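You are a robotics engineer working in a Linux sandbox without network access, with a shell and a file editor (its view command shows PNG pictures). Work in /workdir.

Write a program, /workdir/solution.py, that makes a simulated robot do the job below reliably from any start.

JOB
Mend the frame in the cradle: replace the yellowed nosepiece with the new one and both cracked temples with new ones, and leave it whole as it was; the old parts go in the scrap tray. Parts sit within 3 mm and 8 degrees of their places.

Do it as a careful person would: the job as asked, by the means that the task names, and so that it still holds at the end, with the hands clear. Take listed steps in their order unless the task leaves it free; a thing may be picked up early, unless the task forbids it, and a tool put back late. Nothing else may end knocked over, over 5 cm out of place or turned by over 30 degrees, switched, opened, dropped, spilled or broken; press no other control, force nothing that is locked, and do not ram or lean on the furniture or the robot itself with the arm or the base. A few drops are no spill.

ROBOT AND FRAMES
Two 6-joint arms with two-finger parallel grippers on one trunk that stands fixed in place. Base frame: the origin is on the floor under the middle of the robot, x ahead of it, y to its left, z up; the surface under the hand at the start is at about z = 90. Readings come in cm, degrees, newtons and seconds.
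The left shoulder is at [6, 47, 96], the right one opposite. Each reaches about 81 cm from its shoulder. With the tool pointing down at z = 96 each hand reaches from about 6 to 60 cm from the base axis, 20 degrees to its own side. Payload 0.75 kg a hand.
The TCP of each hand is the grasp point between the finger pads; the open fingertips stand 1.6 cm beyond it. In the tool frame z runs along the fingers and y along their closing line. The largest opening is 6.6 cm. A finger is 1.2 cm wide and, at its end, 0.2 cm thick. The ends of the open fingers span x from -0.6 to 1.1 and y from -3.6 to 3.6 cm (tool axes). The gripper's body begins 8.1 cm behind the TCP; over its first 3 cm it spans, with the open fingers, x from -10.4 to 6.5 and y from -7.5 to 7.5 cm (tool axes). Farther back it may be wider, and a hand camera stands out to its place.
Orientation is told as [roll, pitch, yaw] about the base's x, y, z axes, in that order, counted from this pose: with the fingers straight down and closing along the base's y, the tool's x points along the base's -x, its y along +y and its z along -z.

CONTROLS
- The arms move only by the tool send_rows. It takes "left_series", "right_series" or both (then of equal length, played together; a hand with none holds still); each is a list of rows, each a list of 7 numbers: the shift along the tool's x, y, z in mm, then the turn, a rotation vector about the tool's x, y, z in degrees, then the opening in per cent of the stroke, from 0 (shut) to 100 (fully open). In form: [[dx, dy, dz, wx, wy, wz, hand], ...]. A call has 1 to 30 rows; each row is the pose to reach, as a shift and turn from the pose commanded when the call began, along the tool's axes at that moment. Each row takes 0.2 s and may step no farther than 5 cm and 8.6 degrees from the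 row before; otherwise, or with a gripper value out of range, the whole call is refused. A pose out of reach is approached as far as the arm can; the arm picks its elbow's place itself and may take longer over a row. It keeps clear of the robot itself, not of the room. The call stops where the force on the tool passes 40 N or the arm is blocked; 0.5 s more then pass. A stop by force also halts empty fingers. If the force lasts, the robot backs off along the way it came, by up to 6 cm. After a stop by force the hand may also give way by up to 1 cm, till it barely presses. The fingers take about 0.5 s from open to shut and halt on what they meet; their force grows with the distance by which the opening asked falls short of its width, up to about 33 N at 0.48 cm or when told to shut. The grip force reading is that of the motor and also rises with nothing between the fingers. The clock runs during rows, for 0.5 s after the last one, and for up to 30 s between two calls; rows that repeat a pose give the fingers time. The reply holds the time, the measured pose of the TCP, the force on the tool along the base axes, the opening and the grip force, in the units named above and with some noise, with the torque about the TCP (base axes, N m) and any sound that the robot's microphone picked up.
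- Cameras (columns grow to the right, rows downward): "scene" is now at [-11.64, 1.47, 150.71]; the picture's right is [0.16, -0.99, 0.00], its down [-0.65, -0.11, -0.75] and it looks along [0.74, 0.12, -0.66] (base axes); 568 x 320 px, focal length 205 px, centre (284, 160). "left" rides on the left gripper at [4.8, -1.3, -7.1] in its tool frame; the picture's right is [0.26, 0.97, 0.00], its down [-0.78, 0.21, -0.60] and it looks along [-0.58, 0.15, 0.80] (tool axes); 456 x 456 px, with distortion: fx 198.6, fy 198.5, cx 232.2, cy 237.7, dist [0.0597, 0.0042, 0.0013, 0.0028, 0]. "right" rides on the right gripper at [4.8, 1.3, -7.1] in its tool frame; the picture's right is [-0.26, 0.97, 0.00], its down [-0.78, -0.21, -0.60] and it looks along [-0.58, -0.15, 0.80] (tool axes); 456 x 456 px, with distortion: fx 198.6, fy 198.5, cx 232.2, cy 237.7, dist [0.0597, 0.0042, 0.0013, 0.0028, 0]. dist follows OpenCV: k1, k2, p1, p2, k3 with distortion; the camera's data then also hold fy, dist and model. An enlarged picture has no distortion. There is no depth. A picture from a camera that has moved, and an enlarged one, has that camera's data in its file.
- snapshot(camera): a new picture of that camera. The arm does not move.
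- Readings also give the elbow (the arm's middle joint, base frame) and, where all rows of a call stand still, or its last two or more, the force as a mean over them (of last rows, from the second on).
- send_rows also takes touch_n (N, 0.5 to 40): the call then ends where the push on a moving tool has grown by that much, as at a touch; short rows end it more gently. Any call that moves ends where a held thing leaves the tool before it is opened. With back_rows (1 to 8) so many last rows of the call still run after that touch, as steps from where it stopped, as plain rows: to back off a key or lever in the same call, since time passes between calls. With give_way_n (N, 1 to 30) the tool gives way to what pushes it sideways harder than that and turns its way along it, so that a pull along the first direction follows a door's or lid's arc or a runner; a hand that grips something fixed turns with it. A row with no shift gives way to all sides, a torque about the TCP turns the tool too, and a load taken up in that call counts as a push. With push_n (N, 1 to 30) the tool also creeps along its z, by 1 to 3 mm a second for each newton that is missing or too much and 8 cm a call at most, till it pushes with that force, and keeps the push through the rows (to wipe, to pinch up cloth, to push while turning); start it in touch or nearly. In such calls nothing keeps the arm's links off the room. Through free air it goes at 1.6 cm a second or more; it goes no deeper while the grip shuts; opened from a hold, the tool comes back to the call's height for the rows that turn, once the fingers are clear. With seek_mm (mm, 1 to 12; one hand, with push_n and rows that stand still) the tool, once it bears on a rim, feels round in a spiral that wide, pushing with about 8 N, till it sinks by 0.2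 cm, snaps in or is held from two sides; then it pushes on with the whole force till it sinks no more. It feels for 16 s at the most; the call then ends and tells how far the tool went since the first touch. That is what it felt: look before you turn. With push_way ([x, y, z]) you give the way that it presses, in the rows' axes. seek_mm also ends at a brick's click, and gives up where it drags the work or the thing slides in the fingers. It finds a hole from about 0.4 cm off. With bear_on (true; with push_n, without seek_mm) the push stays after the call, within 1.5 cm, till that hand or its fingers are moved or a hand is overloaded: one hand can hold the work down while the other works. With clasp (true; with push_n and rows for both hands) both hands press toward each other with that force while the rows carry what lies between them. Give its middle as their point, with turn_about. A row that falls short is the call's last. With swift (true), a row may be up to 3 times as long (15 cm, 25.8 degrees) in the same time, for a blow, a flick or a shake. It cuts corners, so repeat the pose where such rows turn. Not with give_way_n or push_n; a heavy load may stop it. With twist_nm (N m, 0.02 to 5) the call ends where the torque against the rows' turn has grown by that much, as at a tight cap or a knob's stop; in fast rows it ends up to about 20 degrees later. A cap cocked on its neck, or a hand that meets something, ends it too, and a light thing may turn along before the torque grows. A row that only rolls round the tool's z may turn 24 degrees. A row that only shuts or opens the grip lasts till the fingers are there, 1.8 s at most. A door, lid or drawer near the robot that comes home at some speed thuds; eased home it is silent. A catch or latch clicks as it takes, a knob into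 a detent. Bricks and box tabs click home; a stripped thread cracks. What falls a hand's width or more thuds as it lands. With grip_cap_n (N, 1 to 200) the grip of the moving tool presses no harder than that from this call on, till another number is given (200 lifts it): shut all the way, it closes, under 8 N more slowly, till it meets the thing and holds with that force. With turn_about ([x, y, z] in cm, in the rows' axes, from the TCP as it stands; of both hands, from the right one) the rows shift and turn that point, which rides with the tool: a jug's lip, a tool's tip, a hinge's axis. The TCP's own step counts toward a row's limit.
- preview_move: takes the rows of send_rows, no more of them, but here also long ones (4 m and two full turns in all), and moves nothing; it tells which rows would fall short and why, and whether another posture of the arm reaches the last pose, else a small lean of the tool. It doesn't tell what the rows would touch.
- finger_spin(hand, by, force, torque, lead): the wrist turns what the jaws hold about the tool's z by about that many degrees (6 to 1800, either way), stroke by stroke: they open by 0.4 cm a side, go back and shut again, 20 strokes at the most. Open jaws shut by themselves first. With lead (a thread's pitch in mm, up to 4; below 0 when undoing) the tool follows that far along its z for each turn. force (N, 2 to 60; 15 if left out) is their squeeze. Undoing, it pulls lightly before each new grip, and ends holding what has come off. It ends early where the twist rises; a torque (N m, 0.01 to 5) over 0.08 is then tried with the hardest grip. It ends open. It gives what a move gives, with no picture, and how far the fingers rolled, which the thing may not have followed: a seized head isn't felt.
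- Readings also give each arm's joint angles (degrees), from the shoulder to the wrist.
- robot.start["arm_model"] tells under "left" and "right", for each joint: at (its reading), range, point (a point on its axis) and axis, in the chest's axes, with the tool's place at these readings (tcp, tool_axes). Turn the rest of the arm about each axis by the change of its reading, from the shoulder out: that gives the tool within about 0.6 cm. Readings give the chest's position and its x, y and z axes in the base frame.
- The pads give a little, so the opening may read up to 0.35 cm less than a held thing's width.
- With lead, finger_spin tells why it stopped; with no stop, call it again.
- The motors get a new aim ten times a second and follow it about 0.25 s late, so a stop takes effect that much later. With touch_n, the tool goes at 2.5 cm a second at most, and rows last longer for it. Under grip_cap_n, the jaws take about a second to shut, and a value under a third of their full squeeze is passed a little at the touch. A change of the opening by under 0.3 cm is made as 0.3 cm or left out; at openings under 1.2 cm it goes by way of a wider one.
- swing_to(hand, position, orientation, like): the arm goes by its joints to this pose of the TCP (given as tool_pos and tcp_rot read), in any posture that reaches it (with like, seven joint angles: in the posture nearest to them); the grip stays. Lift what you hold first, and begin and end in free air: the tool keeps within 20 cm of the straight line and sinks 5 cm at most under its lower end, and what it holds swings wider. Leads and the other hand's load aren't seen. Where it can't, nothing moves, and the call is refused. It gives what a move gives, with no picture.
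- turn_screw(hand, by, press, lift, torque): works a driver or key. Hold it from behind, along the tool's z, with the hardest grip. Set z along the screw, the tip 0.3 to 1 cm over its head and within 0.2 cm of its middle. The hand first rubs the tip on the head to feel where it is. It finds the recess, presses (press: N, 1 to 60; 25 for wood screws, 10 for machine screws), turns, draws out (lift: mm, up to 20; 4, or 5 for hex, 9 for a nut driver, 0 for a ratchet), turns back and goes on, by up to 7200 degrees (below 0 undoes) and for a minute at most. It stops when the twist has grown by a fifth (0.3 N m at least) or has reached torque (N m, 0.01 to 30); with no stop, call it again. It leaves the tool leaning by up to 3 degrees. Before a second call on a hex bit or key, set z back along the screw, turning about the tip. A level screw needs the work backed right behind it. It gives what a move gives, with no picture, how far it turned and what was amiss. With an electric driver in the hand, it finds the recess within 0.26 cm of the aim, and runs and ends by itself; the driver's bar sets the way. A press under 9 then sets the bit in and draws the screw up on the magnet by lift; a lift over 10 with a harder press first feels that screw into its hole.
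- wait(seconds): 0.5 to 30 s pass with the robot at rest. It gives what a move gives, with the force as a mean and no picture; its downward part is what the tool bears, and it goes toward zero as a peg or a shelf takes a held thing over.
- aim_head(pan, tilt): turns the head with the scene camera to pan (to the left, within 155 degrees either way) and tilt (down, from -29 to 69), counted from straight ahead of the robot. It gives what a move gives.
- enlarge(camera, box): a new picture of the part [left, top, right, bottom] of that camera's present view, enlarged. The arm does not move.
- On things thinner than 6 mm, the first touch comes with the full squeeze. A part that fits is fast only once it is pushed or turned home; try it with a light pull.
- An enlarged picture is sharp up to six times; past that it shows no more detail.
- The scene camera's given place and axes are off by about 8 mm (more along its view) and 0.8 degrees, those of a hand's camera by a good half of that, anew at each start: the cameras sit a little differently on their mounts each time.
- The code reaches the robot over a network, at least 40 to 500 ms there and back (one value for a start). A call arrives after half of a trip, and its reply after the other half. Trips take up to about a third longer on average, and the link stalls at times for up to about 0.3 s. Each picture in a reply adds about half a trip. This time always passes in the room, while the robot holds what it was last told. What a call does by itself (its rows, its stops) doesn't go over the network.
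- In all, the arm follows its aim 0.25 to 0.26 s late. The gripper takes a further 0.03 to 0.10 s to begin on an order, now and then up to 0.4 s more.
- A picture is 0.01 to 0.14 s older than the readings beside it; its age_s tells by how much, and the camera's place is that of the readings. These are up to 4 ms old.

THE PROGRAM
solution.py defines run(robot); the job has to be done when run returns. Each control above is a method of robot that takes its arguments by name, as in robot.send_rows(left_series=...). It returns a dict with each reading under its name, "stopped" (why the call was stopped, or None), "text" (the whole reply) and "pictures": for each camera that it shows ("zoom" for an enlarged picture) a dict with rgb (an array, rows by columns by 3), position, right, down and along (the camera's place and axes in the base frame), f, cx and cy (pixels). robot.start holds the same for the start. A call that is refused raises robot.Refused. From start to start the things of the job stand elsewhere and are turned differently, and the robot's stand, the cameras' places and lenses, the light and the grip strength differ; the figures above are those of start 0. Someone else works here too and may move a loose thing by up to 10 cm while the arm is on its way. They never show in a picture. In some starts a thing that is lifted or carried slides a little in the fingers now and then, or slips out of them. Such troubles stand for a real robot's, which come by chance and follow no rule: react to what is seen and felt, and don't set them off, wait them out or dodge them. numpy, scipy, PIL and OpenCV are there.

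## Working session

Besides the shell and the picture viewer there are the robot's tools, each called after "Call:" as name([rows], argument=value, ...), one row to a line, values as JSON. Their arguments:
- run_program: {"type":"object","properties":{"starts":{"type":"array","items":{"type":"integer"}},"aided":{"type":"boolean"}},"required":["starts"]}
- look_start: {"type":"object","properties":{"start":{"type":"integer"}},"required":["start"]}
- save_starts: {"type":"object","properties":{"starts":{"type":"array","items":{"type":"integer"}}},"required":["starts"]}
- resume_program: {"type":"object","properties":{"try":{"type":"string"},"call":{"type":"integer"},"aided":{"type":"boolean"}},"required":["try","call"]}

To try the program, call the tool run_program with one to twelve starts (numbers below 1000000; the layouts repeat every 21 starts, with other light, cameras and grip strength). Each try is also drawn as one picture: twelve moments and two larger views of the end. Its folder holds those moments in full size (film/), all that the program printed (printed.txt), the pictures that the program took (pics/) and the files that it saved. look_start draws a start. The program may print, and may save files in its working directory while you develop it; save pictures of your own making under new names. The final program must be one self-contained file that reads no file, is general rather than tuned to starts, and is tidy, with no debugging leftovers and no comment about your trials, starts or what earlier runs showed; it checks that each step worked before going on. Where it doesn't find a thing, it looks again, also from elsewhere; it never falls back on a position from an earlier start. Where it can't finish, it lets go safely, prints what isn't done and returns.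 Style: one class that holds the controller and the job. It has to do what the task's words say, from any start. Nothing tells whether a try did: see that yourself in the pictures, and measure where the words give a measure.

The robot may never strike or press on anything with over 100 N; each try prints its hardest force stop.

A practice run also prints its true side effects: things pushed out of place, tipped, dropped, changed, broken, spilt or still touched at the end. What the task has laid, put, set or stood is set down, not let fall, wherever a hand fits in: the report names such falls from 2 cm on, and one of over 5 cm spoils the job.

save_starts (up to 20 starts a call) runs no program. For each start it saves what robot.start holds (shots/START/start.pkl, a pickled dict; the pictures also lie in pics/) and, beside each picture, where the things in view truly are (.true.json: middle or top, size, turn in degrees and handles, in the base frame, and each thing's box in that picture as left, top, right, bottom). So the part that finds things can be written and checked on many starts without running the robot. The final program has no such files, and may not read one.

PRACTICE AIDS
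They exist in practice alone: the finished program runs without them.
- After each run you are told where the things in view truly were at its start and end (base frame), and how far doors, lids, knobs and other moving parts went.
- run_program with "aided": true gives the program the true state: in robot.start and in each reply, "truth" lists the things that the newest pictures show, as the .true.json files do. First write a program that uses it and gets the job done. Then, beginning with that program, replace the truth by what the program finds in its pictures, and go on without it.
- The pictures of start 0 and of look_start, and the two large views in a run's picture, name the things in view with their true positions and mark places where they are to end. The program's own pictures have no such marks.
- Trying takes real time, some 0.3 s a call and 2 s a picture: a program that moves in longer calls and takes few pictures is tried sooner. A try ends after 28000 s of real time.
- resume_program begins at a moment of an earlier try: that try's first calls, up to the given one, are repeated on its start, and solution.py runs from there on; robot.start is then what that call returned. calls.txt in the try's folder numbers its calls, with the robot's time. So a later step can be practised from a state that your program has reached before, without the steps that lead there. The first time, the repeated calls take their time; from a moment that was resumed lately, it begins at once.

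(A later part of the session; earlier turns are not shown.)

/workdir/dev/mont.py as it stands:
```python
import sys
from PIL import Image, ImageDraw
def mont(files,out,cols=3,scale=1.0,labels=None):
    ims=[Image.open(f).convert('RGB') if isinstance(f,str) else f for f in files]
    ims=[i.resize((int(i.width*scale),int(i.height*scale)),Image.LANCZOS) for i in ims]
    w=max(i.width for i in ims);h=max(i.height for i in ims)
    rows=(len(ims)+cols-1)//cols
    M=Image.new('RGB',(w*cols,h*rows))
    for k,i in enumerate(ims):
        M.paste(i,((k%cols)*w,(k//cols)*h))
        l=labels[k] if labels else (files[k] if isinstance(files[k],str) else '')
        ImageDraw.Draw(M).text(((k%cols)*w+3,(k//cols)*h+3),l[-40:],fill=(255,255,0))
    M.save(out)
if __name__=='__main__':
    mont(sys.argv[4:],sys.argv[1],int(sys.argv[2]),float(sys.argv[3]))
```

```bash
cd /workdir/runs/022_start0; cat log.txt; ls pics; python3 ../../dev/mont.py /workdir/dev/m.png 3 0.8 $(ls pics/*zoom.png | sed -n 3,30p | head -15)
```

```text
  calibrate left (0.93, 148) [-0.5  -0.03 -0.02] [ 0.09  0.08 -0.06]
  calibrate right (1.0, 133) [-0.37 -0.2   1.  ] [-0.02  0.13  0.08]
  travel 3 left (26.0 38.0 116.4 | -45 10 0)
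  travel 4 right (26.0 -38.0 116.4 | 45 10 -0)
  note 12 frame True 0.61 175 (41.44 -0.88 90.00 | yaw -0 lean 1)
  note 14 spares board True 0.77 129 (36.73 -16.91 90.00 | yaw -14 lean 1)
  note 16 scrap tray True 0.94 182 (41.02 17.90 90.00 | yaw -0 lean 1)
  note 20 new nosepiece True 0.88 30 (50.27 -25.84 90.52 | yaw 174 lean 20)
  travel 22 left (25.0 2.5 99.8 | -15 60 0)
  locate 23 left True (0.86, 241) [ 1.03  0.53 -0.65]
  travel 24 left (26.0 38.0 116.4 | -45 10 0)
  travel 25 right (24.7 0.1 99.8 | 0 60 0)
  locate 26 right True (0.71, 245) [ 2.18 -1.5  -0.94]
  travel 27 right (26.0 -38.0 116.4 | 45 10 -0)
MARK end call 27 t 42.4 cpu 4
000_left.json
000_left.png
000_right.json
000_right.png
000_scene.json
000_scene.png
001_zoom.json
001_zoom.png
002_zoom.json
002_zoom.png
007_scene.json
007_scene.png
008_zoom.json
008_zoom.png
009_zoom.json
009_zoom.png
010_zoom.json
010_zoom.png
011_zoom.json
011_zoom.png
012_zoom.json
012_zoom.png
013_zoom.json
013_zoom.png
014_zoom.json
014_zoom.png
015_zoom.json
015_zoom.png
016_zoom.json
016_zoom.png
018_zoom.json
018_zoom.png
019_zoom.json
019_zoom.png
020_zoom.json
020_zoom.png
021_zoom.json
021_zoom.png
022_zoom.json
022_zoom.png
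023_zoom.json
023_zoom.png
026_zoom.json
026_zoom.png
031_zoom.json
031_zoom.png
```

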